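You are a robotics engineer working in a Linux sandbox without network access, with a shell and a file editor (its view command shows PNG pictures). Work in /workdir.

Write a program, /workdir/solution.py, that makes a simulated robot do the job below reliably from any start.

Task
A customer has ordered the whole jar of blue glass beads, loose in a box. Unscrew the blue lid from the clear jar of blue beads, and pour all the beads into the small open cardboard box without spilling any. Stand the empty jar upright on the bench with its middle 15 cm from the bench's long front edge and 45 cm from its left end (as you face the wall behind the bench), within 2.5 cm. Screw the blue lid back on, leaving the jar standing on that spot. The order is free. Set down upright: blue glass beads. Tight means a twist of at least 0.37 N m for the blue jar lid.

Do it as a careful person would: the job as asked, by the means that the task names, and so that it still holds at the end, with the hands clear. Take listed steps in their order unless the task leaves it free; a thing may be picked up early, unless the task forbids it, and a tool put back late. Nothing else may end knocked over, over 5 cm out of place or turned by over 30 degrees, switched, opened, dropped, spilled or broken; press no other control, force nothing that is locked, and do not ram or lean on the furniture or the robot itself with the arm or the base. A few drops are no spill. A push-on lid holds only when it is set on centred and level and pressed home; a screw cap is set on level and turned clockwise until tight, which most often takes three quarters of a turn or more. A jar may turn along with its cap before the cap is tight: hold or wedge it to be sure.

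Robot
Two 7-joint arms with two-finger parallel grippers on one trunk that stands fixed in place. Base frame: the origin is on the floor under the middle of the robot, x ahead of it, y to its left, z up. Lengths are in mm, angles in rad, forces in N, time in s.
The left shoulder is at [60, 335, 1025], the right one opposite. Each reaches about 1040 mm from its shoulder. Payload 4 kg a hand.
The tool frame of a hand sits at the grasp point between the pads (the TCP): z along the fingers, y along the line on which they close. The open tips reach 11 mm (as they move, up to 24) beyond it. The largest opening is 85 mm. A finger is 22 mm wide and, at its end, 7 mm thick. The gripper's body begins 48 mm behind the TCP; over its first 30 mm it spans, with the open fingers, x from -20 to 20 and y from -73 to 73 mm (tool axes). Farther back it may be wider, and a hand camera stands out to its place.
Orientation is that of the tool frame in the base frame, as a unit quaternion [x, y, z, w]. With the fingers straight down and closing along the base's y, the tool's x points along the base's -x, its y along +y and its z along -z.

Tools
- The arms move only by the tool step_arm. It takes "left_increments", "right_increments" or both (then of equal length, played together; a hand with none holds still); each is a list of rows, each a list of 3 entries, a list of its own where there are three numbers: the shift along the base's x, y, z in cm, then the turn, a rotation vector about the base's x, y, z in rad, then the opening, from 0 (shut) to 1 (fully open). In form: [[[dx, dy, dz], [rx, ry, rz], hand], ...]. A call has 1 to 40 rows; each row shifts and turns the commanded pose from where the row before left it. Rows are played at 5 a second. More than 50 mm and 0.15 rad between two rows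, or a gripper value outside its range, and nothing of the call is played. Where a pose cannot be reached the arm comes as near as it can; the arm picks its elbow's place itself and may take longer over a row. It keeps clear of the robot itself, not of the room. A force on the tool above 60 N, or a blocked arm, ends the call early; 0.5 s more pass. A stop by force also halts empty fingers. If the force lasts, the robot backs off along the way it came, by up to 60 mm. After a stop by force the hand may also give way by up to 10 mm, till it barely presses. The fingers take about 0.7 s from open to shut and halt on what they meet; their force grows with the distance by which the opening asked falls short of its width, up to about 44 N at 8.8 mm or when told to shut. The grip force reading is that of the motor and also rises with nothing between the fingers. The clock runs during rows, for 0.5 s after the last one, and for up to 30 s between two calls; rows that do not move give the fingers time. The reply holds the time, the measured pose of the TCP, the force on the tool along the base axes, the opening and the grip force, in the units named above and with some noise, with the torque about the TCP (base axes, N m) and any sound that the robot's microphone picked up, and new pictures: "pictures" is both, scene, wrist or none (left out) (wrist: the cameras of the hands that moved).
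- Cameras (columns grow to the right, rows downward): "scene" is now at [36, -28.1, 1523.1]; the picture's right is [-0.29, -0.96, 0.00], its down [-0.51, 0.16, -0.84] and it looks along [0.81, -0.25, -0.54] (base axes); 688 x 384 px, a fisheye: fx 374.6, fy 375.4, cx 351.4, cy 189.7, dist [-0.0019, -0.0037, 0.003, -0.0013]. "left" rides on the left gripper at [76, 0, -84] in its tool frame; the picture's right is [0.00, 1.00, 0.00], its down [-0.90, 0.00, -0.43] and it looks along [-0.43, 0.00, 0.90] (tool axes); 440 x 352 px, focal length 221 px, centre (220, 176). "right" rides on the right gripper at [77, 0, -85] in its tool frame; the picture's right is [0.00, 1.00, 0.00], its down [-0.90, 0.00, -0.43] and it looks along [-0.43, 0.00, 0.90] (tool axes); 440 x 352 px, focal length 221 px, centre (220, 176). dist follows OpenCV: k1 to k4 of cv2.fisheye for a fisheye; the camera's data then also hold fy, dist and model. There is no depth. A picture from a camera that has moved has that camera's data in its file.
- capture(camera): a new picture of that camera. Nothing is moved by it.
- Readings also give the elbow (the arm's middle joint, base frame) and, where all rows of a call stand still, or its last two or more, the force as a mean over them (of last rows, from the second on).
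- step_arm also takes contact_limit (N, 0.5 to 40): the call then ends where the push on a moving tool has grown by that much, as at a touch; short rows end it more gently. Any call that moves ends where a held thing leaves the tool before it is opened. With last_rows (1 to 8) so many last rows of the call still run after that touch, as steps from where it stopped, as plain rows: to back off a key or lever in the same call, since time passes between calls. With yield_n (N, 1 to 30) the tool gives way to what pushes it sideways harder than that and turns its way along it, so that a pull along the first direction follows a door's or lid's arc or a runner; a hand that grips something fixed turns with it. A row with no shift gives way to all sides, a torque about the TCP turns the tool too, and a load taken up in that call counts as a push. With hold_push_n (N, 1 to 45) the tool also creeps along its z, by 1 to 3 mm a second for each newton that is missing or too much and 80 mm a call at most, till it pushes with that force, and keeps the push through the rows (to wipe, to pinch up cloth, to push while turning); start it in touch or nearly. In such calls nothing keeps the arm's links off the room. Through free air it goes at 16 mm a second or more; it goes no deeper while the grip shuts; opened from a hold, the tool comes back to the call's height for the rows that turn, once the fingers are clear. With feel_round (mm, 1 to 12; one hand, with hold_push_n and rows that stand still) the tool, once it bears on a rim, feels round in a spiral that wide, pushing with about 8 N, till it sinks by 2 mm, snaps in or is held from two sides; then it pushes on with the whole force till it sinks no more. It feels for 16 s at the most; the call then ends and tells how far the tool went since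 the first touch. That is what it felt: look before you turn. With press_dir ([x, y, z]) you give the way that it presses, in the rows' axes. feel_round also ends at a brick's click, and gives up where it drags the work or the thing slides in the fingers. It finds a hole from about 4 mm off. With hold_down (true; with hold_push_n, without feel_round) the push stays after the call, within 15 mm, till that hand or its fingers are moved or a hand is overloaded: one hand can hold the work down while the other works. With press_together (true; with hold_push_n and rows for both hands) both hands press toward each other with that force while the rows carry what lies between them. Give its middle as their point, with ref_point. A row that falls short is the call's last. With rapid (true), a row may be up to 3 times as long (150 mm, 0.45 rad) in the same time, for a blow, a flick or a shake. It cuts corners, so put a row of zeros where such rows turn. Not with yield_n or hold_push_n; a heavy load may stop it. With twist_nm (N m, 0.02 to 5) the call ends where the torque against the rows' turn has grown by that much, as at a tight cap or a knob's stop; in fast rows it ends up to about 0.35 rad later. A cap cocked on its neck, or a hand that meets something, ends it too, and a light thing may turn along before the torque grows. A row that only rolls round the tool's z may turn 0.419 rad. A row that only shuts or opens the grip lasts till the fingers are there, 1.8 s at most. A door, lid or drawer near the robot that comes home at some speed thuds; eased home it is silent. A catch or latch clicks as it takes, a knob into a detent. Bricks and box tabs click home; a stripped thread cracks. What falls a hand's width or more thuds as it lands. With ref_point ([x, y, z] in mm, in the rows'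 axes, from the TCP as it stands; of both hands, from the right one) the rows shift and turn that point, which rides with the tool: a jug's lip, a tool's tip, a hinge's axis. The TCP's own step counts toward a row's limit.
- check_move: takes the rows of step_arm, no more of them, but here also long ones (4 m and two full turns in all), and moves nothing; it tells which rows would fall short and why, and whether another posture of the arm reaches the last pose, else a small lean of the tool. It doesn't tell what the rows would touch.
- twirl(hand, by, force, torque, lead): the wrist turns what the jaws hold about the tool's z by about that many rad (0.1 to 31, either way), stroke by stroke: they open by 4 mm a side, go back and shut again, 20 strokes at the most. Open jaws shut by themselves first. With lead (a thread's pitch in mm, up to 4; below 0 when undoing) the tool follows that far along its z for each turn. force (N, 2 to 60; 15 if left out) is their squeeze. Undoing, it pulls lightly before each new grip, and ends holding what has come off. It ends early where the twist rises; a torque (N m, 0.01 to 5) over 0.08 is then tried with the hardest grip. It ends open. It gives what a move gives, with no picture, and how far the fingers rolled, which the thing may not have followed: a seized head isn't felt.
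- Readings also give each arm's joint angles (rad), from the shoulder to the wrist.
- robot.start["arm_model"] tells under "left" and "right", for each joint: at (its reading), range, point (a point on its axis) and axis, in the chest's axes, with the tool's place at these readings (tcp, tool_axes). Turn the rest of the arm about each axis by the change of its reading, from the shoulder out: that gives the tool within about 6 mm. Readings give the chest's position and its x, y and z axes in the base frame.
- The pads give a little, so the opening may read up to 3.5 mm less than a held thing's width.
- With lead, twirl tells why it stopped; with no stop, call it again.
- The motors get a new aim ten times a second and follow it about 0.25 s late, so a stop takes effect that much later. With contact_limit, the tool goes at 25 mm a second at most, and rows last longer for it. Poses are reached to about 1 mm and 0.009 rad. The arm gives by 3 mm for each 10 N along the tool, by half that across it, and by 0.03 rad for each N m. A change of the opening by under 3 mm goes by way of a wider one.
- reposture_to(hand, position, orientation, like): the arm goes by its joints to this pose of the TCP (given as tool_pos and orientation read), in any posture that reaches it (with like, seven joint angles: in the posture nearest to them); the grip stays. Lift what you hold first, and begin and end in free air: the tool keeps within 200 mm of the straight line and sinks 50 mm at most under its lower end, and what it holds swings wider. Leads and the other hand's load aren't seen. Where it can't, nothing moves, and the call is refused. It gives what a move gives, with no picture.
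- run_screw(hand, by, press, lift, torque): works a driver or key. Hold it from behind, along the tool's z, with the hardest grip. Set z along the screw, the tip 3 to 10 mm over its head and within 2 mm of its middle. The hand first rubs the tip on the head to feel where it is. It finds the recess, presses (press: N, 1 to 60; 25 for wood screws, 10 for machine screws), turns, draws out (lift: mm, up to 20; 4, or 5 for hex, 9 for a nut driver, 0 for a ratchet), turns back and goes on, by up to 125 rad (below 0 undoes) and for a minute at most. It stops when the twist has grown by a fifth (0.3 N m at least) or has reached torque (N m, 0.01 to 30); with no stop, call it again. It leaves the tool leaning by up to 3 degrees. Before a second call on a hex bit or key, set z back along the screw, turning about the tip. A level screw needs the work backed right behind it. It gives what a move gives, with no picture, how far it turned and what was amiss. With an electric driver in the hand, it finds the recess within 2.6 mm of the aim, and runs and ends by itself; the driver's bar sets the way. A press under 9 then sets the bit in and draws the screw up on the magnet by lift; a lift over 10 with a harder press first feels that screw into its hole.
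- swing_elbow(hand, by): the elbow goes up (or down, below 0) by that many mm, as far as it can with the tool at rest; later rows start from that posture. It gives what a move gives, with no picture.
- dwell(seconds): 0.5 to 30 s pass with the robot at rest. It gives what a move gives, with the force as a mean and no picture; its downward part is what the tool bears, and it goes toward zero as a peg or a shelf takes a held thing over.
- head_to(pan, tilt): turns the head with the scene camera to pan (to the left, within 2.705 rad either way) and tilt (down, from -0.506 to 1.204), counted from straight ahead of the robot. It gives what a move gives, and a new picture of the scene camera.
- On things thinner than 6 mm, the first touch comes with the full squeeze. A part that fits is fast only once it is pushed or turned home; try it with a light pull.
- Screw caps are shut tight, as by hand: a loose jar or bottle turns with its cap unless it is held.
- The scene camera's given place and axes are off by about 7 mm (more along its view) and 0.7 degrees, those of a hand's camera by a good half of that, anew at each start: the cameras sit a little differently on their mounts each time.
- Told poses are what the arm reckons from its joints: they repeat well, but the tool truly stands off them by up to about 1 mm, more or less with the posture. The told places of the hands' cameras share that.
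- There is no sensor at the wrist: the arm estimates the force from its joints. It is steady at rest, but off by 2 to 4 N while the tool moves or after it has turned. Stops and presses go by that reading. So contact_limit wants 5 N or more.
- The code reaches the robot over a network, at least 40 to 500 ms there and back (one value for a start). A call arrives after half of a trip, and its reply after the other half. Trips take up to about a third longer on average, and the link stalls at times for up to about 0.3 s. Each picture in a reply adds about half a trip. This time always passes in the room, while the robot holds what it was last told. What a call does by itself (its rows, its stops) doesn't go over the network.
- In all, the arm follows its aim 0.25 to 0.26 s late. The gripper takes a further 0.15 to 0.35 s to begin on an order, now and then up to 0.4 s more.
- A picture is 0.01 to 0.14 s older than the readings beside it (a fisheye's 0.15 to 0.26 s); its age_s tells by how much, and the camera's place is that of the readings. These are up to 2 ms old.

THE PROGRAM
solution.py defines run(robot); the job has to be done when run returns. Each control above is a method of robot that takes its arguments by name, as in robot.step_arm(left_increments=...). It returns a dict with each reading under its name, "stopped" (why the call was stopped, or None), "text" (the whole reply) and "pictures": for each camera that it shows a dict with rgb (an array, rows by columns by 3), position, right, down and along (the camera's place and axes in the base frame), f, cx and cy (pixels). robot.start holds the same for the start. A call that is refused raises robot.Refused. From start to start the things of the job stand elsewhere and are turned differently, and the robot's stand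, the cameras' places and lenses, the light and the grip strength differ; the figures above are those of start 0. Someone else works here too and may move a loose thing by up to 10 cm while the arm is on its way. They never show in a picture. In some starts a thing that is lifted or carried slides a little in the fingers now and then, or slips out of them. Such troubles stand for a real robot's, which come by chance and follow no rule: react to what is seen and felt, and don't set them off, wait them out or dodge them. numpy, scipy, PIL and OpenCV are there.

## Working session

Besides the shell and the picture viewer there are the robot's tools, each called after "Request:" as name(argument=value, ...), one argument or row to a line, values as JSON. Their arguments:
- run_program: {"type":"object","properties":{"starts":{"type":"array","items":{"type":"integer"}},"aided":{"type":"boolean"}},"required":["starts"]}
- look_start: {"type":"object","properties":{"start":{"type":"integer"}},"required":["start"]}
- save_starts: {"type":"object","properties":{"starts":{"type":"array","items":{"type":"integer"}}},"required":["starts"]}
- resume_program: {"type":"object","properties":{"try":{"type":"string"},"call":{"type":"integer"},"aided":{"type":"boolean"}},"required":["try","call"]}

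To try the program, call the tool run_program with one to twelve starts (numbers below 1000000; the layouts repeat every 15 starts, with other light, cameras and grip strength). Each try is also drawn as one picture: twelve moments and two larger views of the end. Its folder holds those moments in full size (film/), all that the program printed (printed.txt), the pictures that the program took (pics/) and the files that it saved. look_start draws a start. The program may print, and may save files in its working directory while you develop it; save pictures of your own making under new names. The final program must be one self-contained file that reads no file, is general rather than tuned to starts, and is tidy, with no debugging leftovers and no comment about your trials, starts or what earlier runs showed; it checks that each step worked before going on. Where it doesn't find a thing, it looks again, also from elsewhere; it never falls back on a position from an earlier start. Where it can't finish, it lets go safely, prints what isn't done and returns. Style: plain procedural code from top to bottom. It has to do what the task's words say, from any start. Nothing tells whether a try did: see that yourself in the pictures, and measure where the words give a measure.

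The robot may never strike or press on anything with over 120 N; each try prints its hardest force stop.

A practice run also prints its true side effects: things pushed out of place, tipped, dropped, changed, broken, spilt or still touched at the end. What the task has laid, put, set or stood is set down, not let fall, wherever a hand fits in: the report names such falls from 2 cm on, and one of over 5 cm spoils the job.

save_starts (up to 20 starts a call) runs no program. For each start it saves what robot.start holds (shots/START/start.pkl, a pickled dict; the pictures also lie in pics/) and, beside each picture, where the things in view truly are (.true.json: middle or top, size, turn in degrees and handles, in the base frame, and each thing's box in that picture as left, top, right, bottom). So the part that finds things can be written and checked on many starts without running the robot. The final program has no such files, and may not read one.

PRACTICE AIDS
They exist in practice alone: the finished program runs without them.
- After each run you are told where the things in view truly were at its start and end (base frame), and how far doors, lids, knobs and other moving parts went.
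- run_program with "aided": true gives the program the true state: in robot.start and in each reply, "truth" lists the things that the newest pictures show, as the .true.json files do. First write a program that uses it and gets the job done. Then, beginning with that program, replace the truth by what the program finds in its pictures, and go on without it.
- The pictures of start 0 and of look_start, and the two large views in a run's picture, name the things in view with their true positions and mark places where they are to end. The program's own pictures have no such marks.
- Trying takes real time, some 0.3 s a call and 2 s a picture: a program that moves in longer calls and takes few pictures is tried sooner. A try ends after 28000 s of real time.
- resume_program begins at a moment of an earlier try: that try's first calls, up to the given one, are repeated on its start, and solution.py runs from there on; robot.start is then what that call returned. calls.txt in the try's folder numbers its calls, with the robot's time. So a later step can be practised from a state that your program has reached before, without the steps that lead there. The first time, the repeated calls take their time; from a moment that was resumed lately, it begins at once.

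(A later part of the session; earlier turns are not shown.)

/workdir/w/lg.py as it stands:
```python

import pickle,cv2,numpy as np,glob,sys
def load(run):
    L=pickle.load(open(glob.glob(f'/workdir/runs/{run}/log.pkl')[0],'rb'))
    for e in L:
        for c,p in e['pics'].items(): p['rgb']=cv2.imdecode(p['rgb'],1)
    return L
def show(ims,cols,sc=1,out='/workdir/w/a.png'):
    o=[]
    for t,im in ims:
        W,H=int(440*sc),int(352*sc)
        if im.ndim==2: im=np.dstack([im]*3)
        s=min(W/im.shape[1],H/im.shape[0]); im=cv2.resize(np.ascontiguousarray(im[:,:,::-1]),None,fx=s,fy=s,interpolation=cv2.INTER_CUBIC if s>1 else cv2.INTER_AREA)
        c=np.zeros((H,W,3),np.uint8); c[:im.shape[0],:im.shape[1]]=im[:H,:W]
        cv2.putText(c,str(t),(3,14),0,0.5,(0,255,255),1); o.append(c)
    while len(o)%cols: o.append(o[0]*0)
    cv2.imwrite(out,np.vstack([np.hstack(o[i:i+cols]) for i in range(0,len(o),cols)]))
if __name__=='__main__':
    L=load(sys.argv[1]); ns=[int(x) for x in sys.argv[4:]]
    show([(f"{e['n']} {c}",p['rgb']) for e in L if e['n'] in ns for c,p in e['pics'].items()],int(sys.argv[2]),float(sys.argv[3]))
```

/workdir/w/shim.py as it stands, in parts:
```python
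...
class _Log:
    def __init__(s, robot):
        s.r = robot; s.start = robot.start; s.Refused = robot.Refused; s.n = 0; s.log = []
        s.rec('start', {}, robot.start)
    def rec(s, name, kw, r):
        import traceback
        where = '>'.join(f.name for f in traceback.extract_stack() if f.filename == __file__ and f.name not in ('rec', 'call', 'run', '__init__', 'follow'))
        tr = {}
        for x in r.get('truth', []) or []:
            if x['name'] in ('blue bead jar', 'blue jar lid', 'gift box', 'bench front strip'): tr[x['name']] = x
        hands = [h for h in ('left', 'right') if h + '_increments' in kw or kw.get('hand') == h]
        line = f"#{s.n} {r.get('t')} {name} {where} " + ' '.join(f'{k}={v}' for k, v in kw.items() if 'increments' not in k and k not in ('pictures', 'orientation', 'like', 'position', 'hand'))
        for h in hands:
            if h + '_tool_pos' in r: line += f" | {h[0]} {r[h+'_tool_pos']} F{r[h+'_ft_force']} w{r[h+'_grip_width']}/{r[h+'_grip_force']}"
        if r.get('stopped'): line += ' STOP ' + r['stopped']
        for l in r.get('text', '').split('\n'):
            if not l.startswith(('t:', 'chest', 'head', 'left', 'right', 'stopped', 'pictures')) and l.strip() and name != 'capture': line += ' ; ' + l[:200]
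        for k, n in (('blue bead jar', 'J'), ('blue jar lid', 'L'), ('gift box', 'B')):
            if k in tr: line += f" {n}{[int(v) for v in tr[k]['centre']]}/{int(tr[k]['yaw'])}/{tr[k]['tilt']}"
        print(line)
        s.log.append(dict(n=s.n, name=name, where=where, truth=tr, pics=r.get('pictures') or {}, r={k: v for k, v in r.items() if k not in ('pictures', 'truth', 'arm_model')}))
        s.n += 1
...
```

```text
truly, at the start (base frame, mm): blue bead jar middle [767.0, 124.0, 806.0], turned -150.0 degrees; gift box middle [702.0, -136.0, 775.0], turned 110.0 degrees; bench front strip top [730.0, -300.0, 760.0], turned -90.0 degrees
truly, at the end (base frame, mm): blue bead jar middle [767.0, 124.0, 806.0], turned -150.0 degrees; gift box middle [702.0, -136.0, 775.0], turned 110.0 degrees; blue jar lid middle [767.0, 124.0, 849.0], turned -150.0 degrees; wooden bead middle [879.0, -79.0, 769.0], turned -90.0 degrees; wooden bead middle [872.0, 1.0, 769.0], turned -90.0 degrees; wooden bead middle [893.0, -38.0, 769.0], turned -90.0 degrees; wooden bead middle [896.0, 38.0, 769.0], turned -90.0 degrees; bead stacking peg middle [900.0, 105.0, 817.0], turned -90.0 degrees; findings box lid middle [1009.0, 25.0, 817.0], turned to 150.0 degrees (shut 0.0, open 150.0); findings box middle [1016.0, -87.0, 773.0], turned -86.0 degrees; measuring jug middle [925.0, 530.0, 818.0], turned -110.0 degrees; grimy silver ring middle [900.0, 200.0, 764.0], turned -90.0 degrees; felt bead mat middle [991.0, -293.0, 761.0], turned -90.0 degrees; spinner bowl middle [1020.0, 170.0, 802.0], turned to -0.0 degrees (shut 0.0, open 360.0); bead spinner middle [1020.0, 170.0, 768.0], turned -90.0 degrees; grimy narrow bangle middle [915.0, 280.0, 765.0], turned -90.0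 degrees
truly, parts that move: cleaner start button slides from 0 (shut) to 2 (open) mm: -0 at the start, -0 to -0 on the way, -0 at the end; findings box lid turns from 0 (shut) to 150 (open) degrees: 150 at the start, 150 to 150 on the way, 150 at the end; spinner bowl turns from 0 (shut) to 360 (open) degrees: -0 at the start, -0 to -0 on the way, -0 at the end
124, 806]/-150/0 L[767, 124, 849]/-150/0 B[702, -136, 775]/110/0
#2 18.1 reposture_to reposture  | r [540.0, -130.1, 1059.8] F[-0.2, 6.7, -0.7] w85.1/0.0 J[767, 124, 806]/-150/0 L[767, 124, 849]/-150/0 B[702, -136, 775]/110/0
#3 None capture look camera=left J[767, 124, 806]/-150/0 L[767, 124, 849]/-150/0 B[702, -136, 775]/110/0
#4 None capture look camera=right J[767, 124, 806]/-150/0 L[767, 124, 849]/-150/0 B[702, -136, 775]/110/0
#5 20.4 head_to  pan=0.0 tilt=0.75 J[767, 124, 806]/-150/0 L[767, 124, 849]/-150/0 B[702, -136, 775]/110/0
#6 22.5 step_arm glide  | l [610.3, 540.8, 999.8] F[0.3, -0.4, -1.7] w85.1/0.0 J[767, 124, 806]/-150/0 L[767, 124, 849]/-150/0 B[702, -136, 775]/110/0
#7 None capture look camera=left J[767, 124, 806]/-150/0 L[767, 124, 849]/-150/0 B[702, -136, 775]/110/0
#8 25.1 step_arm glide  | r [575.8, -175.1, 951.3] F[-1.2, 8.5, -0.6] w85.1/0.0 J[767, 124, 806]/-150/0 L[767, 124, 849]/-150/0 B[702, -136, 775]/110/0
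#9 None capture look camera=right J[767, 124, 806]/-150/0 L[767, 124, 849]/-150/0 B[702, -136, 775]/110/0
#10 27.9 step_arm glide  | r [671.7, 63.0, 899.2] F[-0.5, 8.0, -3.7] w85.1/0.0 J[767, 124, 806]/-150/0 L[767, 124, 849]/-150/0 B[702, -136, 775]/110/0
#11 None capture look camera=right J[767, 124, 806]/-150/0 L[767, 124, 849]/-150/0 B[702, -136, 775]/110/0
#12 29.8 step_arm glide  | r [715.7, 91.2, 839.2] F[0.0, 9.2, -2.9] w85.1/0.0 J[767, 124, 806]/-150/0 L[767, 124, 849]/-150/0 B[702, -136, 775]/110/0
#13 None capture look camera=right J[767, 124, 806]/-150/0 L[767, 124, 849]/-150/0 B[702, -136, 775]/110/0
#14 31.4 step_arm glide  | r [741.3, 107.9, 822.7] F[0.2, 9.3, -1.5] w85.1/0.0 J[767, 124, 806]/-150/0 L[767, 124, 849]/-150/0 B[702, -136, 775]/110/0
#15 None capture look camera=right J[767, 124, 806]/-150/0 L[767, 124, 849]/-150/0 B[702, -136, 775]/110/0
#16 33.6 step_arm glide  | r [672.4, 62.6, 924.8] F[-3.5, 8.5, -2.0] w85.1/0.0 J[767, 124, 806]/-150/0 L[767, 124, 849]/-150/0 B[702, -136, 775]/110/0
#17 35.8 step_arm glide  | r [662.3, -85.4, 867.2] F[-1.5, 9.5, -2.3] w55.3/0.1 J[767, 124, 806]/-150/0 L[767, 124, 849]/-150/0 B[702, -136, 775]/110/0
#18 None capture look camera=right J[767, 124, 806]/-150/0 L[767, 124, 849]/-150/0 B[702, -136, 775]/110/0
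#19 37.9 step_arm glide  | r [668.9, -73.8, 862.8] F[-0.7, 9.1, -2.2] w55.3/0.1 J[767, 124, 806]/-150/0 L[767, 124, 849]/-150/0 B[702, -136, 775]/110/0
#20 None capture look camera=right J[767, 124, 806]/-150/0 L[767, 124, 849]/-150/0 B[702, -136, 775]/110/0

start 27: the program ran to its end; ended at 38 s after 20 calls; force stops 0; side effects: none; picture: runs/009_start27/film.png
truly, at the start (base frame, mm): blue bead jar middle [881.0, 130.0, 806.0], turned -120.0 degrees; gift box middle [771.0, -219.0, 775.0], turned 131.0 degrees; bench front strip top [830.0, -400.0, 760.0], turned -90.0 degrees
truly, at the end (base frame, mm): blue bead jar middle [881.0, 130.0, 806.0], turned -120.0 degrees; gift box middle [771.0, -219.0, 775.0], turned 131.0 degrees; wooden bead middle [972.0, -99.0, 769.0], turned -90.0 degrees; wooden bead middle [979.0, -179.0, 769.0], turned -90.0 degrees; wooden bead middle [993.0, -138.0, 769.0], turned -90.0 degrees; wooden bead middle [996.0, -62.0, 769.0], turned -90.0 degrees; blue jar lid middle [881.0, 130.0, 849.0], turned -120.0 degrees; bead stacking peg middle [1000.0, 5.0, 817.0], turned -90.0 degrees; measuring jug middle [1025.0, 430.0, 818.0], turned -110.0 degrees; grimy silver ring middle [1000.0, 100.0, 764.0], turned -90.0 degrees; findings box lid middle [1109.0, -75.0, 817.0], turned to 150.0 degrees (shut 0.0, open 150.0); findings box middle [1116.0, -187.0, 773.0], turned -86.0 degrees; felt bead mat middle [1091.0, -393.0, 761.0], turned -90.0 degrees; grimy narrow bangle middle [1015.0, 180.0, 765.0], turned -90.0 degrees; spinner bowl middle [1120.0, 70.0, 802.0], turned to -0.0 degrees (shut 0.0, open 360.0); clear elastic spool middle [1073.0, -444.0, 791.0], turned -48.0 degrees
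truly, parts that move: cleaner start button slides from 0 (shut) to 2 (open) mm: -0 at the start, -0 to -0 on the way, -0 at the end; spinner bowl turns from 0 (shut) to 360 (open) degrees: -0 at the start, -0 to -0 on the way, -0 at the end; findings box lid turns from 0 (shut) to 150 (open) degrees: 150 at the start, 150 to 150 on the way, 150 at the end; cleaner lid turns from 0 (shut) to 105 (open) degrees: -0 at the start, -0 to -0 on the way, -0 at the end
0 B[771, -219, 775]/131/0
#1 6.4 reposture_to reposture  | l [540.4, 370.2, 1060.2] F[0.7, -2.6, -4.4] w85.1/0.1 J[881, 130, 806]/-120/0 B[771, -219, 775]/131/0
#2 17.5 reposture_to reposture  | r [539.9, -130.5, 1059.9] F[0.8, 0.1, -3.3] w85.1/0.0 J[881, 130, 806]/-120/0 B[771, -219, 775]/131/0
#3 None capture look camera=left J[881, 130, 806]/-120/0 B[771, -219, 775]/131/0
#4 None capture look camera=right J[881, 130, 806]/-120/0 B[771, -219, 775]/131/0
#5 19.8 head_to  pan=0.0 tilt=0.75 J[881, 130, 806]/-120/0 B[771, -219, 775]/131/0
#6 21.9 step_arm glide  | l [710.5, 440.5, 1000.2] F[0.1, -1.5, -5.2] w85.1/0.0 J[881, 130, 806]/-120/0 L[881, 130, 849]/-120/0 B[771, -219, 775]/131/0
#7 None capture look camera=left J[881, 130, 806]/-120/0 L[881, 130, 849]/-120/0 B[771, -219, 775]/131/0
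#8 24.5 step_arm glide  | r [640.6, -240.4, 951.6] F[1.5, -0.5, -0.3] w85.1/0.0 J[881, 130, 806]/-120/0 L[881, 130, 849]/-120/0 B[771, -219, 775]/131/0
#9 None capture look camera=right J[881, 130, 806]/-120/0 L[881, 130, 849]/-120/0 B[771, -219, 775]/131/0
#10 27.8 step_arm glide  | r [782.7, 74.8, 899.7] F[2.2, -0.7, -0.4] w85.1/0.0 J[881, 130, 806]/-120/0 L[881, 130, 849]/-120/0 B[771, -219, 775]/131/0
#11 None capture look camera=right J[881, 130, 806]/-120/0 L[881, 130, 849]/-120/0 B[771, -219, 775]/131/0
#12 29.5 step_arm glide  | r [827.6, 99.9, 840.5] F[0.4, 1.5, -1.3] w85.1/0.2 J[881, 130, 806]/-120/0 L[881, 130, 849]/-120/0 B[771, -219, 775]/131/0
#13 None capture look camera=right J[881, 130, 806]/-120/0 L[881, 130, 849]/-120/0 B[771, -219, 775]/131/0
#14 31.0 step_arm glide  | r [854.1, 114.8, 823.5] F[1.4, 0.9, -1.5] w85.1/0.2 J[881, 130, 806]/-120/0 L[881, 130, 849]/-120/0 B[771, -219, 775]/131/0
#15 None capture look camera=right J[881, 130, 806]/-120/0 L[881, 130, 849]/-120/0 B[771, -219, 775]/131/0
#16 33.1 step_arm glide  | r [783.3, 74.1, 925.7] F[1.6, -0.3, -1.5] w85.1/0.2 J[881, 130, 806]/-120/0 L[881, 130, 849]/-120/0 B[771, -219, 775]/131/0
#17 35.6 step_arm glide  | r [739.5, -163.9, 867.8] F[1.9, -0.1, 0.4] w55.2/0.1 J[881, 130, 806]/-120/0 L[881, 130, 849]/-120/0 B[771, -219, 775]/131/0
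#18 None capture look camera=right J[881, 130, 806]/-120/0 L[881, 130, 849]/-120/0 B[771, -219, 775]/131/0
#19 37.5 step_arm glide  | r [746.9, -153.4, 863.3] F[1.5, 0.8, -1.3] w55.2/0.0 J[881, 130, 806]/-120/0 L[881, 130, 849]/-120/0 B[771, -219, 775]/131/0
#20 None capture look camera=right J[881, 130, 806]/-120/0 L[881, 130, 849]/-120/0 B[771, -219, 775]/131/0

start 28: the program ran to its end; ended at 36 s after 20 calls; force stops 0; side effects: none; picture: runs/009_start28/film.png
truly, at the start (base frame, mm): blue bead jar middle [703.0, 37.0, 806.0], turned 99.0 degrees; gift box middle [711.0, -395.0, 775.0], turned 139.0 degrees; bench front strip top [780.0, -350.0, 760.0], turned -90.0 degrees; blue jar lid middle [703.0, 37.0, 849.0], turned 99.0 degrees
truly, at the end (base frame, mm): blue bead jar middle [703.0, 37.0, 806.0], turned 99.0 degrees; gift box middle [711.0, -395.0, 775.0], turned 139.0 degrees; bench front strip top [780.0, -350.0, 760.0], turned -90.0 degrees; large silver bead middle [962.0, -292.0, 768.0], turned -158.0 degrees; large silver bead middle [963.0, -304.0, 768.0], turned -10.0 degrees; oval silver bead middle [964.0, -329.0, 767.0], turned -162.0 degrees; large silver bead middle [961.0, -280.0, 768.0], turned -169.0 degrees; large silver bead middle [959.0, -267.0, 768.0], turned 10.0 degrees; large silver bead middle [966.0, -315.0, 768.0], turned -82.0 degrees; large silver bead middle [957.0, -255.0, 768.0], turned 40.0 degrees; large silver bead middle [969.0, -344.0, 768.0], turned -87.0 degrees; large silver bead middle [970.0, -356.0, 768.0], turned -156.0 degrees; large silver bead middle [972.0, -368.0, 768.0], turned -164.0 degrees; large silver bead middle [971.0, -380.0, 768.0], turned -90.0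 degrees; large silver bead middle [969.0, -391.0, 768.0], turned -88.0 degrees; large silver bead middle [974.0, -405.0, 768.0], turned -107.0 degrees
truly, parts that move: cleaner start button slides from 0 (shut) to 2 (open) mm: -0 at the start, -0 to -0 on the way, -0 at the end; findings box lid turns from 0 (shut) to 150 (open) degrees: 150 at the start, 150 to 150 on the way, 150 at the end; spinner bowl turns from 0 (shut) to 360 (open) degrees: -0 at the start, -0 to -0 on the way, -0 at the end
#0 0.0 start   J[703, 37, 806]/99/0 L[703, 37, 849]/99/0 B[711, -395, 775]/139/0
#1 6.5 reposture_to reposture  | l [540.1, 370.6, 1059.4] F[-0.9, -2.6, 1.4] w85.2/0.0 J[703, 37, 806]/99/0 L[703, 37, 849]/99/0 B[711, -395, 775]/139/0
#2 17.4 reposture_to reposture  | r [540.1, -130.2, 1059.8] F[-1.4, -2.8, -0.3] w85.2/0.0 J[703, 37, 806]/99/0 L[703, 37, 849]/99/0 B[711, -395, 775]/139/0
#3 None capture look camera=left J[703, 37, 806]/99/0 L[703, 37, 849]/99/0 B[711, -395, 775]/139/0
#4 None capture look camera=right J[703, 37, 806]/99/0 L[703, 37, 849]/99/0 B[711, -395, 775]/139/0
#5 19.1 head_to  pan=0.0 tilt=0.75 J[703, 37, 806]/99/0 L[703, 37, 849]/99/0 B[711, -395, 775]/139/0
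#6 21.0 step_arm glide  | l [659.3, 490.3, 1000.1] F[-1.8, -2.7, 1.6] w85.2/0.0 J[703, 37, 806]/99/0 L[703, 37, 849]/99/0 B[711, -395, 775]/139/0
#7 None capture look camera=left J[703, 37, 806]/99/0 L[703, 37, 849]/99/0 B[711, -395, 775]/139/0
#8 23.5 step_arm glide  | r [578.9, -382.9, 951.2] F[-1.2, -1.2, -0.9] w85.2/0.1 J[703, 37, 806]/99/0 L[703, 37, 849]/99/0 B[711, -395, 775]/139/0
#9 None capture look camera=right J[703, 37, 806]/99/0 B[711, -395, 775]/139/0
#10 26.6 step_arm glide  | r [605.2, -19.2, 899.5] F[-2.4, -1.8, -1.1] w85.2/0.0 J[703, 37, 806]/99/0 L[703, 37, 849]/99/0 B[711, -395, 775]/139/0
#11 None capture look camera=right J[703, 37, 806]/99/0 L[703, 37, 849]/99/0 B[711, -395, 775]/139/0
#12 28.1 step_arm glide  | r [650.0, 6.7, 838.9] F[-0.6, -3.3, -1.8] w85.2/0.0 J[703, 37, 806]/99/0 L[703, 37, 849]/99/0 B[711, -395, 775]/139/0
#13 None capture look camera=right J[703, 37, 806]/99/0 L[703, 37, 849]/99/0 B[711, -395, 775]/139/0
#14 29.2 step_arm glide  | r [676.2, 21.9, 821.9] F[-1.7, -3.0, -2.2] w85.2/0.0 J[703, 37, 806]/99/0 L[703, 37, 849]/99/0 B[711, -395, 775]/139/0
#15 None capture look camera=right J[703, 37, 806]/99/0 L[703, 37, 849]/99/0 B[711, -395, 775]/139/0
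#16 31.0 step_arm glide  | r [605.3, -19.2, 924.7] F[-1.1, -3.8, -2.5] w85.2/0.0 J[703, 37, 806]/99/0 L[703, 37, 849]/99/0 B[711, -395, 775]/139/0
#17 33.8 step_arm glide  | r [694.3, -333.9, 866.8] F[-1.6, -3.2, 1.0] w55.2/0.1 J[703, 37, 806]/99/0 L[703, 37, 849]/99/0 B[711, -395, 775]/139/0
#18 None capture look camera=right J[703, 37, 806]/99/0 B[711, -395, 775]/139/0
#19 35.4 step_arm glide  | r [704.1, -325.5, 862.6] F[-1.5, -2.8, -1.3] w55.2/0.0 J[703, 37, 806]/99/0 B[711, -395, 775]/139/0
#20 None capture look camera=right J[703, 37, 806]/99/0 B[711, -395, 775]/139/0

start 29: the program ran to its end; ended at 41 s after 20 calls; force stops 0; side effects: none; picture: runs/009_start29/film.png
truly, at the start (base frame, mm): blue bead jar middle [871.0, 45.0, 806.0], turned 40.0 degrees; gift box middle [789.0, -122.0, 775.0], turned 10.0 degrees; bench front strip top [830.0, -350.0, 760.0], turned -90.0 degrees
truly, at the end (base frame, mm): blue bead jar middle [871.0, 45.0, 806.0], turned 40.0 degrees; gift box middle [789.0, -122.0, 775.0], turned 10.0 degrees; blue jar lid middle [871.0, 45.0, 849.0], turned 40.0 degrees; wooden bead middle [972.0, -49.0, 769.0], turned -90.0 degrees; wooden bead middle [979.0, -129.0, 769.0], turned -90.0 degrees; wooden bead middle [993.0, -88.0, 769.0], turned -90.0 degrees; wooden bead middle [996.0, -12.0, 769.0], turned -90.0 degrees; bead stacking peg middle [1000.0, 55.0, 817.0], turned -90.0 degrees; grimy silver ring middle [1000.0, 150.0, 764.0], turned -90.0 degrees; findings box lid middle [1109.0, -25.0, 817.0], turned to 150.0 degrees (shut 0.0, open 150.0); measuring jug middle [1025.0, 480.0, 818.0], turned -110.0 degrees; findings box middle [1116.0, -137.0, 773.0], turned -86.0 degrees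; grimy narrow bangle middle [1015.0, 230.0, 765.0], turned -90.0 degrees; spinner bowl middle [1120.0, 120.0, 802.0], turned to -0.0 degrees (shut 0.0, open 360.0); bead spinner middle [1120.0, 120.0, 768.0], turned -90.0 degrees; felt bead mat middle [1091.0, -343.0, 761.0], turned -90.0 degrees
truly, parts that move: cleaner start button slides from 0 (shut) to 2 (open) mm: -0 at the start, -0 to -0 on the way, -0 at the end; findings box lid turns from 0 (shut) to 150 (open) degrees: 150 at the start, 150 to 150 on the way, 150 at the end; spinner bowl turns from 0 (shut) to 360 (open) degrees: -0 at the start, -0 to -0 on the way, -0 at the end
#0 0.0 start   J[871, 45, 806]/40/0 B[789, -122, 775]/10/0
#1 7.8 reposture_to reposture  | l [540.5, 370.0, 1060.1] F[3.1, 0.1, -1.9] w85.0/0.0 J[871, 45, 806]/40/0 B[789, -122, 775]/10/0
#2 19.0 reposture_to reposture  | r [540.1, -130.0, 1060.1] F[3.8, 0.8, 1.4] w85.0/0.0 J[871, 45, 806]/40/0 L[871, 45, 849]/40/0 B[789, -122, 775]/10/0
#3 None capture look camera=left J[871, 45, 806]/40/0 L[871, 45, 849]/40/0 B[789, -122, 775]/10/0
#4 None capture look camera=right J[871, 45, 806]/40/0 L[871, 45, 849]/40/0 B[789, -122, 775]/10/0
#5 21.7 head_to  pan=0.0 tilt=0.75 J[871, 45, 806]/40/0 L[871, 45, 849]/40/0 B[789, -122, 775]/10/0
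#6 24.0 step_arm glide  | l [709.9, 490.6, 999.8] F[3.7, 1.1, -0.6] w85.0/0.1 J[871, 45, 806]/40/0 L[871, 45, 849]/40/0 B[789, -122, 775]/10/0
#7 None capture look camera=left J[871, 45, 806]/40/0 L[871, 45, 849]/40/0 B[789, -122, 775]/10/0
#8 26.9 step_arm glide  | r [661.7, -159.0, 951.5] F[3.8, 0.0, 2.6] w85.0/0.0 J[871, 45, 806]/40/0 L[871, 45, 849]/40/0 B[789, -122, 775]/10/0
#9 None capture look camera=right J[871, 45, 806]/40/0 L[871, 45, 849]/40/0 B[789, -122, 775]/10/0
#10 29.6 step_arm glide  | r [768.6, -2.3, 900.0] F[4.5, 0.1, 1.9] w85.0/0.0 J[871, 45, 806]/40/0 L[871, 45, 849]/40/0 B[789, -122, 775]/10/0
#11 None capture look camera=right J[871, 45, 806]/40/0 L[871, 45, 849]/40/0 B[789, -122, 775]/10/0
#12 31.7 step_arm glide  | r [815.7, 19.0, 839.6] F[5.1, 0.8, 1.6] w85.0/0.0 J[871, 45, 806]/40/0 L[871, 45, 849]/40/0 B[789, -122, 775]/10/0
#13 None capture look camera=right J[871, 45, 806]/40/0 L[871, 45, 849]/40/0 B[789, -122, 775]/10/0
#14 33.5 step_arm glide  | r [843.8, 32.1, 822.6] F[4.8, 0.4, 1.9] w85.0/0.0 J[871, 45, 806]/40/0 L[871, 45, 849]/40/0 B[789, -122, 775]/10/0
#15 None capture look camera=right J[871, 45, 806]/40/0 L[871, 45, 849]/40/0 B[789, -122, 775]/10/0
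#16 35.9 step_arm glide  | r [768.7, -2.7, 924.4] F[5.0, -0.1, 2.1] w85.0/0.1 J[871, 45, 806]/40/0 L[871, 45, 849]/40/0 B[789, -122, 775]/10/0
#17 38.2 step_arm glide  | r [750.5, -70.8, 867.0] F[3.6, 2.3, 2.8] w55.4/0.0 J[871, 45, 806]/40/0 L[871, 45, 849]/40/0 B[789, -122, 775]/10/0
#18 None capture look camera=right J[871, 45, 806]/40/0 L[871, 45, 849]/40/0 B[789, -122, 775]/10/0
#19 40.4 step_arm glide  | r [757.0, -59.3, 862.5] F[2.9, 1.7, 2.4] w55.4/0.0 J[871, 45, 806]/40/0 L[871, 45, 849]/40/0 B[789, -122, 775]/10/0
#20 None capture look camera=right J[871, 45, 806]/40/0 L[871, 45, 849]/40/0 B[789, -122, 775]/10/0
```

```bash
cd /workdir; python3 - <<'E'
import sys; sys.path.insert(0,'w')
from lg import *
import os
ims=[]
for r in sorted(glob.glob('runs/009*')):
    L=load(os.path.basename(r))
    ims+=[(r[-2:],L[n]['pics'][c]['rgb']) for n,c in ((4,'right'),(7,'left'))]
show(ims,6,0.5)
E
```

```text
(no output)
```

View /workdir/w/a.png

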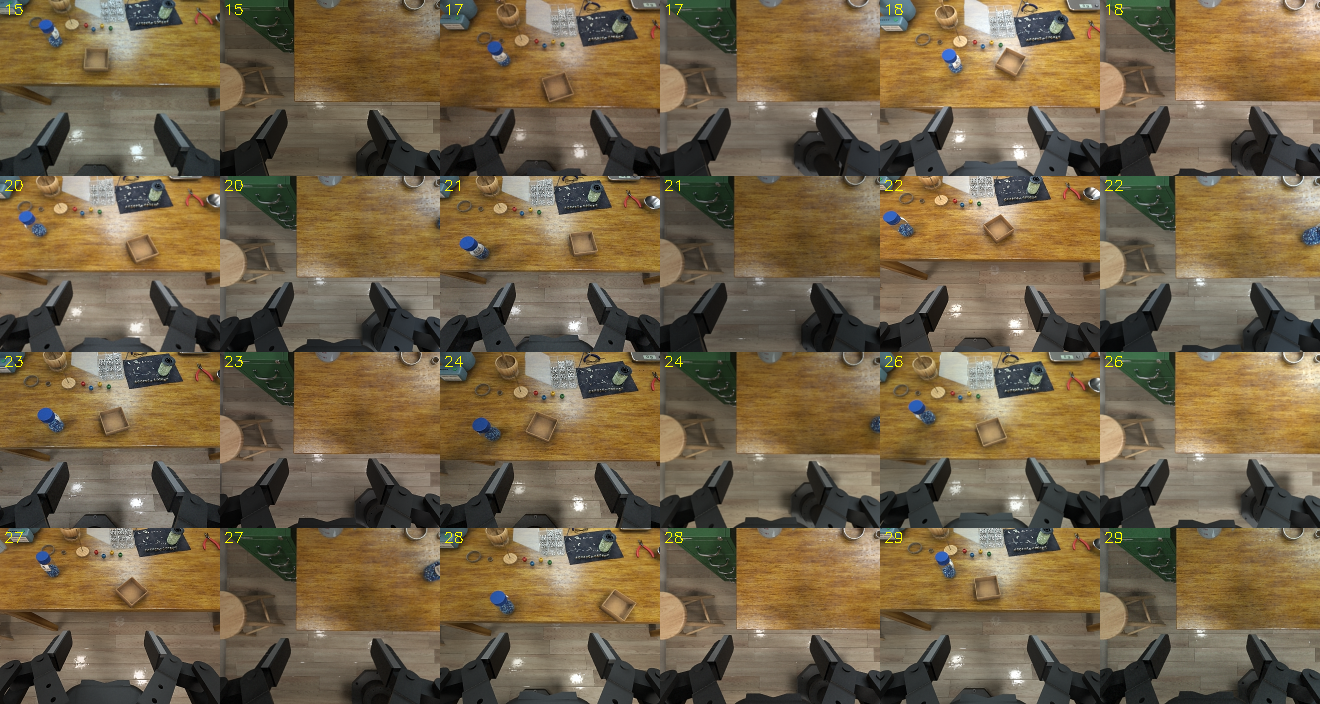

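```bash
cd /workdir; python3 - <<'E'
s=open('w/shim.py').read()
s=s.replace("        print(line)\n","        s.f.write(line + '\\n'); s.f.flush()\n").replace("s.n = 0; s.log = []","s.n = 0; s.log = []; s.f = open('log.txt', 'a'); globals()['dbg'] = lambda *a: (s.f.write('   ' + ' '.join(str(np.round(x, 2)) if isinstance(x, (np.ndarray, float)) else str(x) for x in a) + '\\n'), s.f.flush())")
open('w/shim.py','w').write(s)
E
cat > w/geo.py <<'E'
def camera_axes(picture):
    return np.array([picture["right"], picture["down"], picture["along"]], float)


def project(picture, points):
    """Pixels of points in the base frame; NaN for those behind the camera."""
    p = (np.asarray(points, float) - picture["position"]) @ camera_axes(picture).T
    flat = p[..., :2] / np.where(p[..., 2:] > 5, p[..., 2:], np.nan)
    if picture.get("model") == "fisheye":
        r = np.maximum(np.linalg.norm(flat, axis=-1, keepdims=True), 1e-9)
        a = np.arctan(r)
        flat = flat * a * (1 + sum(k * a ** (2 * i + 2) for i, k in enumerate(picture["dist"]))) / r
    return flat * [picture["f"], picture.get("fy", picture["f"])] + [picture["cx"] - 0.5, picture["cy"] - 0.5]


def sample(image, pixels):
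    """Values of a float image at the pixels, NaN outside it."""
    grid = np.nan_to_num(pixels, nan=-9).astype(np.float32).reshape(-1, pixels.shape[-2], 2)
    parts = [cv2.remap(image, grid[i:i + 30000], None, cv2.INTER_LINEAR, borderValue=(np.nan,) * 4)
             for i in range(0, len(grid), 30000)]
    return np.concatenate(parts).reshape(pixels.shape[:-1] + image.shape[2:])


def plan_view(picture, image, height, xs, ys):
    """The image as it lies on a level plane; rows follow xs and columns ys."""
    x, y = np.meshgrid(xs, ys, indexing="ij")
    return sample(image, project(picture, np.dstack([x, y, np.full_like(x, height)])))
E
python3 - <<'E'
import sys,os; sys.path.insert(0,'w')
from lg import *
exec(open('w/geo.py').read())
ims=[]
for r,n,c in (('009_start15',4,'right'),('009_start17',4,'right'),('009_start18',4,'right'),('009_start26',9,'right'),('009_start22',5,'scene'),('009_start18',18,'right'),('009_start24',20,'right'),('008_start4',61,'right')):
    L=load(r); p=L[n]['pics'][c]; B=L[n]['truth']['gift box']['centre']
    xs=B[0]+np.arange(110,-110,-1.);ys=B[1]+np.arange(137,-138,-1.)
    rgb=cv2.GaussianBlur(p['rgb'].astype(np.float32),(0,0),0.8)
    v=plan_view(p,rgb,790,xs,ys)
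    R,G,Bl=v.transpose(2,0,1)
    hue=(R-G)/(np.abs(R-Bl)+8); sat=(R-Bl)/(R+8)
    f=lambda a,lo,hi:(np.clip((np.nan_to_num(a)-lo)/(hi-lo),0,1)*255).astype(np.uint8)
    ims+=[(r[-2:],f(v,0,255)),('hue',f(hue,0.2,0.7)),('sat',f(sat,0,0.9))]
show(ims,6,0.5)
E
```

```text
(no output)
```

View /workdir/w/a.png

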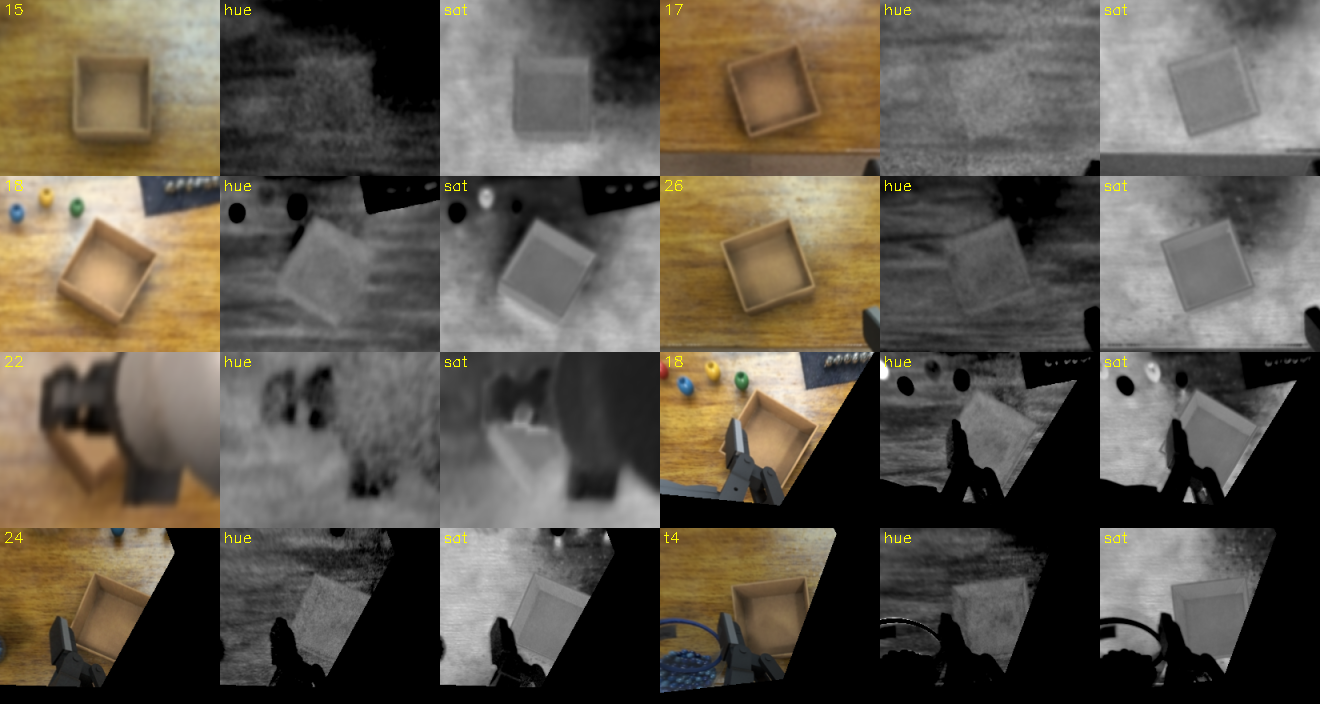

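```bash
cd /workdir; cat > w/consts.py <<'E'
import cv2
import numpy as np
from scipy.optimize import minimize
from scipy.spatial.transform import Rotation

BENCH = 760.0
JAR_RADIUS, JAR_HEIGHT = 28.0, 93.0
LID_RADIUS, LID_HEIGHT, LID_TOP = 23.5, 15.0, 96.4
RING_RADIUS, RING_LEVEL = 21.0, 77.0
BOX_HALF, BOX_HEIGHT = 46.5, 30.0
UP = np.array([0.0, 0.0, 1.0])


E
cat > w/per.py <<'E'


def unit(vector):
    return vector / np.linalg.norm(vector, axis=-1, keepdims=True)


def heading(yaw):
    return np.array([np.cos(yaw), np.sin(yaw), 0.0])


def smooth(picture, sigma=0.7):
    return cv2.GaussianBlur(picture["rgb"].astype(np.float32), (0, 0), sigma)


def blueness(picture):
    """1 where the picture has the strong blue of the lid and the beads, 0 elsewhere."""
    r, g, b = smooth(picture).transpose(2, 0, 1)
    return np.clip(((b - np.maximum(r, g)) / (b + 20) - 0.08) / 0.2, 0, 1)


def own_hand(picture, holding=False):
    """The part of a hand camera's picture that its fingers, and a held jar, may cover."""
    mask = np.zeros(picture["rgb"].shape[:2], np.uint8)
    if picture.get("model") != "fisheye":
        cv2.fillPoly(mask, [np.array([[0, 275], [85, 245], [120, 192], [320, 192], [355, 245], [440, 275],
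                                      [440, 352], [0, 352]])], 1)
        if holding:
            mask[120:, 145:295] = 1
    return mask > 0


def find_corner(picture):
    """The bench's front left corner and the yaw of its ends, from where its warm wood stops."""
    r, g, b = smooth(picture).transpose(2, 0, 1)
    warm = np.where(own_hand(picture), np.nan, np.clip((r - b) / (r + 10), 0.1, 0.7)).astype(np.float32)
    origin = np.r_[picture["position"][:2], 0.0]
    xs, ys = np.arange(-150, 450, 2.0), np.arange(-400, 600, 2.0)
    best = (0.0, None, None)
    for yaw in np.radians(np.arange(-10, 10.1, 1.0)):
        turn = Rotation.from_rotvec(yaw * UP).as_matrix()
        turned = dict(picture, position=(picture["position"] - origin) @ turn,
                      **{k: picture[k] @ turn for k in ("right", "down", "along")})
        view = plan_view(turned, warm, BENCH, xs, ys)
        front = run_mean(np.roll(view, -3, 0) - np.roll(view, 3, 0), (1, 140), (0, 139), 30)
        end = run_mean(np.roll(view, 3, 1) - np.roll(view, -3, 1), (90, 1), (0, 0), 30)
        sharp = run_mean(np.roll(view, -1, 0) - np.roll(view, 1, 0), (1, 140), (0, 139), 30)
        sharp += run_mean(np.roll(view, 1, 1) - np.roll(view, -1, 1), (90, 1), (0, 0), 30)
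        score = np.minimum(front, end) + 0.25 * (front + end) + 0.25 * sharp
        i, j = np.unravel_index(np.argmax(score), score.shape)
        if score[i, j] > best[0] and min(front[i, j], end[i, j]) > 0.07:
            best = (score[i, j], (origin + turn @ [xs[i], ys[j], 0])[:2], yaw)
    return best


def run_mean(values, shape, anchor, least):
    """Mean of the known values in a window that starts at each cell; 0 where too few are known."""
    known = np.isfinite(values).astype(np.float32)
    total, count = (cv2.boxFilter(v, -1, shape[::-1], anchor=anchor[::-1], normalize=False,
                                  borderType=cv2.BORDER_CONSTANT) for v in (np.nan_to_num(values), known))
    return np.where(count >= least, total / np.maximum(count, 1), 0)


def match_box(picture, centre, reach, yaws, step, holding=False):
    """The best fit of the box's square rim near a point: score, weakest side, middle and yaw."""
    rgb = smooth(picture, 0.6) + 8
    r, g, b = rgb.transpose(2, 0, 1)
    brown = ((r > g) & (g > b) & (r > 1.25 * b)).astype(np.float32)
    layers = np.dstack([np.log(r + g + b), (r - b) / r, brown])
    layers[own_hand(picture, holding)] = np.nan
    centre = np.array([centre[0], centre[1], 0.0])
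    half, length = int(round(BOX_HALF / step)), int(80 / step) // 2 * 2 + 1
    pixel = np.linalg.norm(centre + (BENCH + BOX_HEIGHT) * UP - picture["position"]) / picture["f"]
    gap = int(round(max(3.5, 2.2 * pixel) / step))
    cells = int(reach / step)
    span = step * np.arange(-cells - half - gap, cells + half + gap + 1)
    inner = slice(half + gap, -half - gap)
    best = (0.0, 0.0, None, None)
    for yaw in yaws:
        turn = Rotation.from_rotvec(yaw * UP).as_matrix()
        turned = dict(picture, position=(picture["position"] - centre) @ turn,
                      **{k: picture[k] @ turn for k in ("right", "down", "along")})
        light, warm, card = plan_view(turned, layers, BENCH + BOX_HEIGHT, span, span).transpose(2, 0, 1)
        sides, seen = [], []
        for axis, shape in enumerate(((1, length), (length, 1))):
            def along(values, shape=shape):
                return run_mean(values, shape, (shape[0] // 2, shape[1] // 2), 20 / step)
            before, after = (along(light - np.roll(light, s, axis)) for s in (gap, -gap))
            tint = np.abs(along(np.roll(warm, gap, axis) - np.roll(warm, -gap, axis)))
            share = along(np.isfinite(light).astype(np.float32))
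            for sign, inside, outside in ((1, before, after), (-1, after, before)):
                edge = np.clip(inside, 0, 0.3) + 0.5 * np.clip(outside, -0.1, 0.3) + 0.5 * np.minimum(tint, 0.12)
                sides.append(np.roll(edge, -sign * half, axis)[inner, inner])
                seen.append(np.roll(share, -sign * half, axis)[inner, inner])
        sides, seen = np.maximum(sides, 0), np.array(seen)
        floor, middle = (length - 4, length - 4), (length // 2 - 2, length // 2 - 2)
        level = run_mean(warm, floor, middle, 10)
        spread = np.sqrt(np.maximum(run_mean(warm ** 2, floor, middle, 10) - level ** 2, 0))
        plain = np.clip(1.6 - spread / 0.06, 0, 1) * run_mean(card, floor, middle, 10)
        score = (seen * np.sqrt(sides)).mean(0) * plain[inner, inner]
        i, j = np.unravel_index(np.argmax(score), score.shape)
        if score[i, j] > best[0]:
            clear = seen[:, i, j] > 0.3
            weakest = sides[clear, i, j].min() if clear[:2].any() and clear[2:].any() else 0.0
            best = (score[i, j], weakest, (centre + turn @ [span[inner][i], span[inner][j], 0])[:2], yaw)
    return best


def find_box(picture, centre, reach, holding=False):
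    """The middle and yaw of the open box within reach of a point, or None."""
    _, _, middle, yaw = match_box(picture, centre, reach, np.radians(np.arange(0, 90, 4)), 2.0, holding)
    if middle is None:
        return None
    score, weakest, middle, yaw = match_box(picture, middle, 6, yaw + np.radians(np.arange(-4, 5)), 0.775, holding)
    return score, weakest, middle, yaw
E
cat > w/t_box.py <<'E'
import sys,os,time; sys.path.insert(0,'/workdir/w')
from lg import *
for f in ('consts','geo','per'): exec(open(f'/workdir/w/{f}.py').read())
np.set_printoptions(precision=1,suppress=True,linewidth=200)
for r in sorted(glob.glob('/workdir/runs/009*')):
    L=load(os.path.basename(r)); t=L[-1]['truth']; B=np.array(t['gift box']['centre'][:2])
    st=[e['truth']['bench front strip']['top'] for e in L if 'bench front strip' in e['truth']][0]; C=np.array([st[0]-130,st[1]+950])
    o=r[-2:]
    for n in (3,7):
        s,c,y=find_corner(L[n]['pics']['left']); o+=f' C{s:.2f}{c-C if c is not None else None}{np.degrees(y or 0):.0f}'
    for n,c0,re,h in ((4,(C[0]+150,-130),400,0),(9,B+[5,5],110,0),(18,B+[5,5],110,1),(20,B+[5,5],110,1)):
        t0=time.time(); x=find_box(L[n]['pics']['right'],c0,re,h)
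        o+=f' | {x[0]:.2f} {x[1]:.2f} {x[2]-B}' if x else ' | none'
    print(o)
E
time python3 w/t_box.py
```

```text
15 C0.53[-11.4   5.9]0 C0.23[28.1  6.3]-2 | 0.55 0.22 [-5.4 -3.9] | 0.62 0.28 [-4.2 -4.2] | 0.24 0.39 [-8.9 -5.4] | 0.20 0.28 [-9. -7.]
17 C0.19[ 325.2 -425.9]10 C0.23[28.8  0.6]-2 | 0.36 0.23 [-2.5 -5.5] | 0.56 0.19 [-0.3 -5.6] | 0.23 0.35 [-3.8  1.2] | 0.19 0.06 [5.5 9. ]
18 C0.26[ 282.5 -519.1]-5 C0.17[36.5  9.4]-6 | 0.59 0.24 [-0.9  1.5] | 0.58 0.16 [-1.1 -1.6] | 0.30 0.36 [4.9 2.6] | 0.31 0.30 [3.5 0.7]
20 C0.64[-4.5 -4.6]0 C0.25[27.7  0.8]-2 | 0.58 0.24 [-0.9 -2.8] | 0.60 0.29 [ 0.4 -2.2] | 0.30 0.35 [ 2.1 -2.4] | 0.24 0.35 [ 1.2 -2. ]
21 C0.62[-2.9  7.8]0 C0.25[30.2  6.7]-2 | 0.51 0.15 [-3.4  5. ] | 0.47 0.04 [-3.1  2.6] | 0.26 0.13 [ 22.3 -84.3] | 0.23 0.21 [3.9 9.7]
22 C0.54[-13.4  -2.9]0 C0.28[26.2  0.1]-1 | 0.59 0.34 [-3.2  2. ] | 0.65 0.33 [-2.8  0.8] | 0.29 0.32 [2.5 4.4] | 0.21 0.02 [6.7 6.1]
23 C0.38[ 0.1 25.6]-7 C0.27[27.8  6.8]-2 | 0.61 0.31 [1.8 1.6] | 0.64 0.31 [ 1.1 -0.3] | 0.23 0.36 [-0.  -4.8] | 0.22 0.03 [  4.1 -15.8]
24 C0.20[ 267.6 -509.7]-5 C0.24[28.1  1.5]-2 | 0.65 0.36 [-0.8 -4.2] | 0.68 0.38 [ 1.3 -4.3] | 0.26 0.30 [-3.2 -6.8] | 0.28 0.36 [-5.1 -6. ]
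26 C0.53[-1.3  2.1]0 C0.24[28.8  5.5]-2 | 0.56 0.24 [1.4 1.8] | 0.58 0.25 [0.3 2.5] | 0.30 0.35 [4.6 4.8] | 0.27 0.35 [5.  2.3]
27 C0.56[-12.7  -0.3]0 C0.26[27.   0.3]-1 | 0.63 0.35 [4.5 0.4] | 0.58 0.16 [ 2.  -0.1] | 0.27 0.38 [8.  4.1] | 0.27 0.30 [5.9 1.4]
28 C0.36[-6.3 -5.7]2 C0.24[28.8  0.5]-2 | 0.63 0.26 [2.5 0.5] | 0.68 0.41 [2.7 0.6] | 0.33 0.51 [ 1.6 -1.7] | 0.32 0.27 [ 2.2 -2.2]
29 C0.58[-9.2 -1.8]0 C0.26[30.  4.]-3 | 0.61 0.30 [2.9 3.2] | 0.67 0.36 [1.2 3.2] | 0.27 0.40 [2.4 3.4] | 0.27 0.35 [2.3 2.7]
real	0m37.767s
user	0m34.370s
sys	0m4.585s
```

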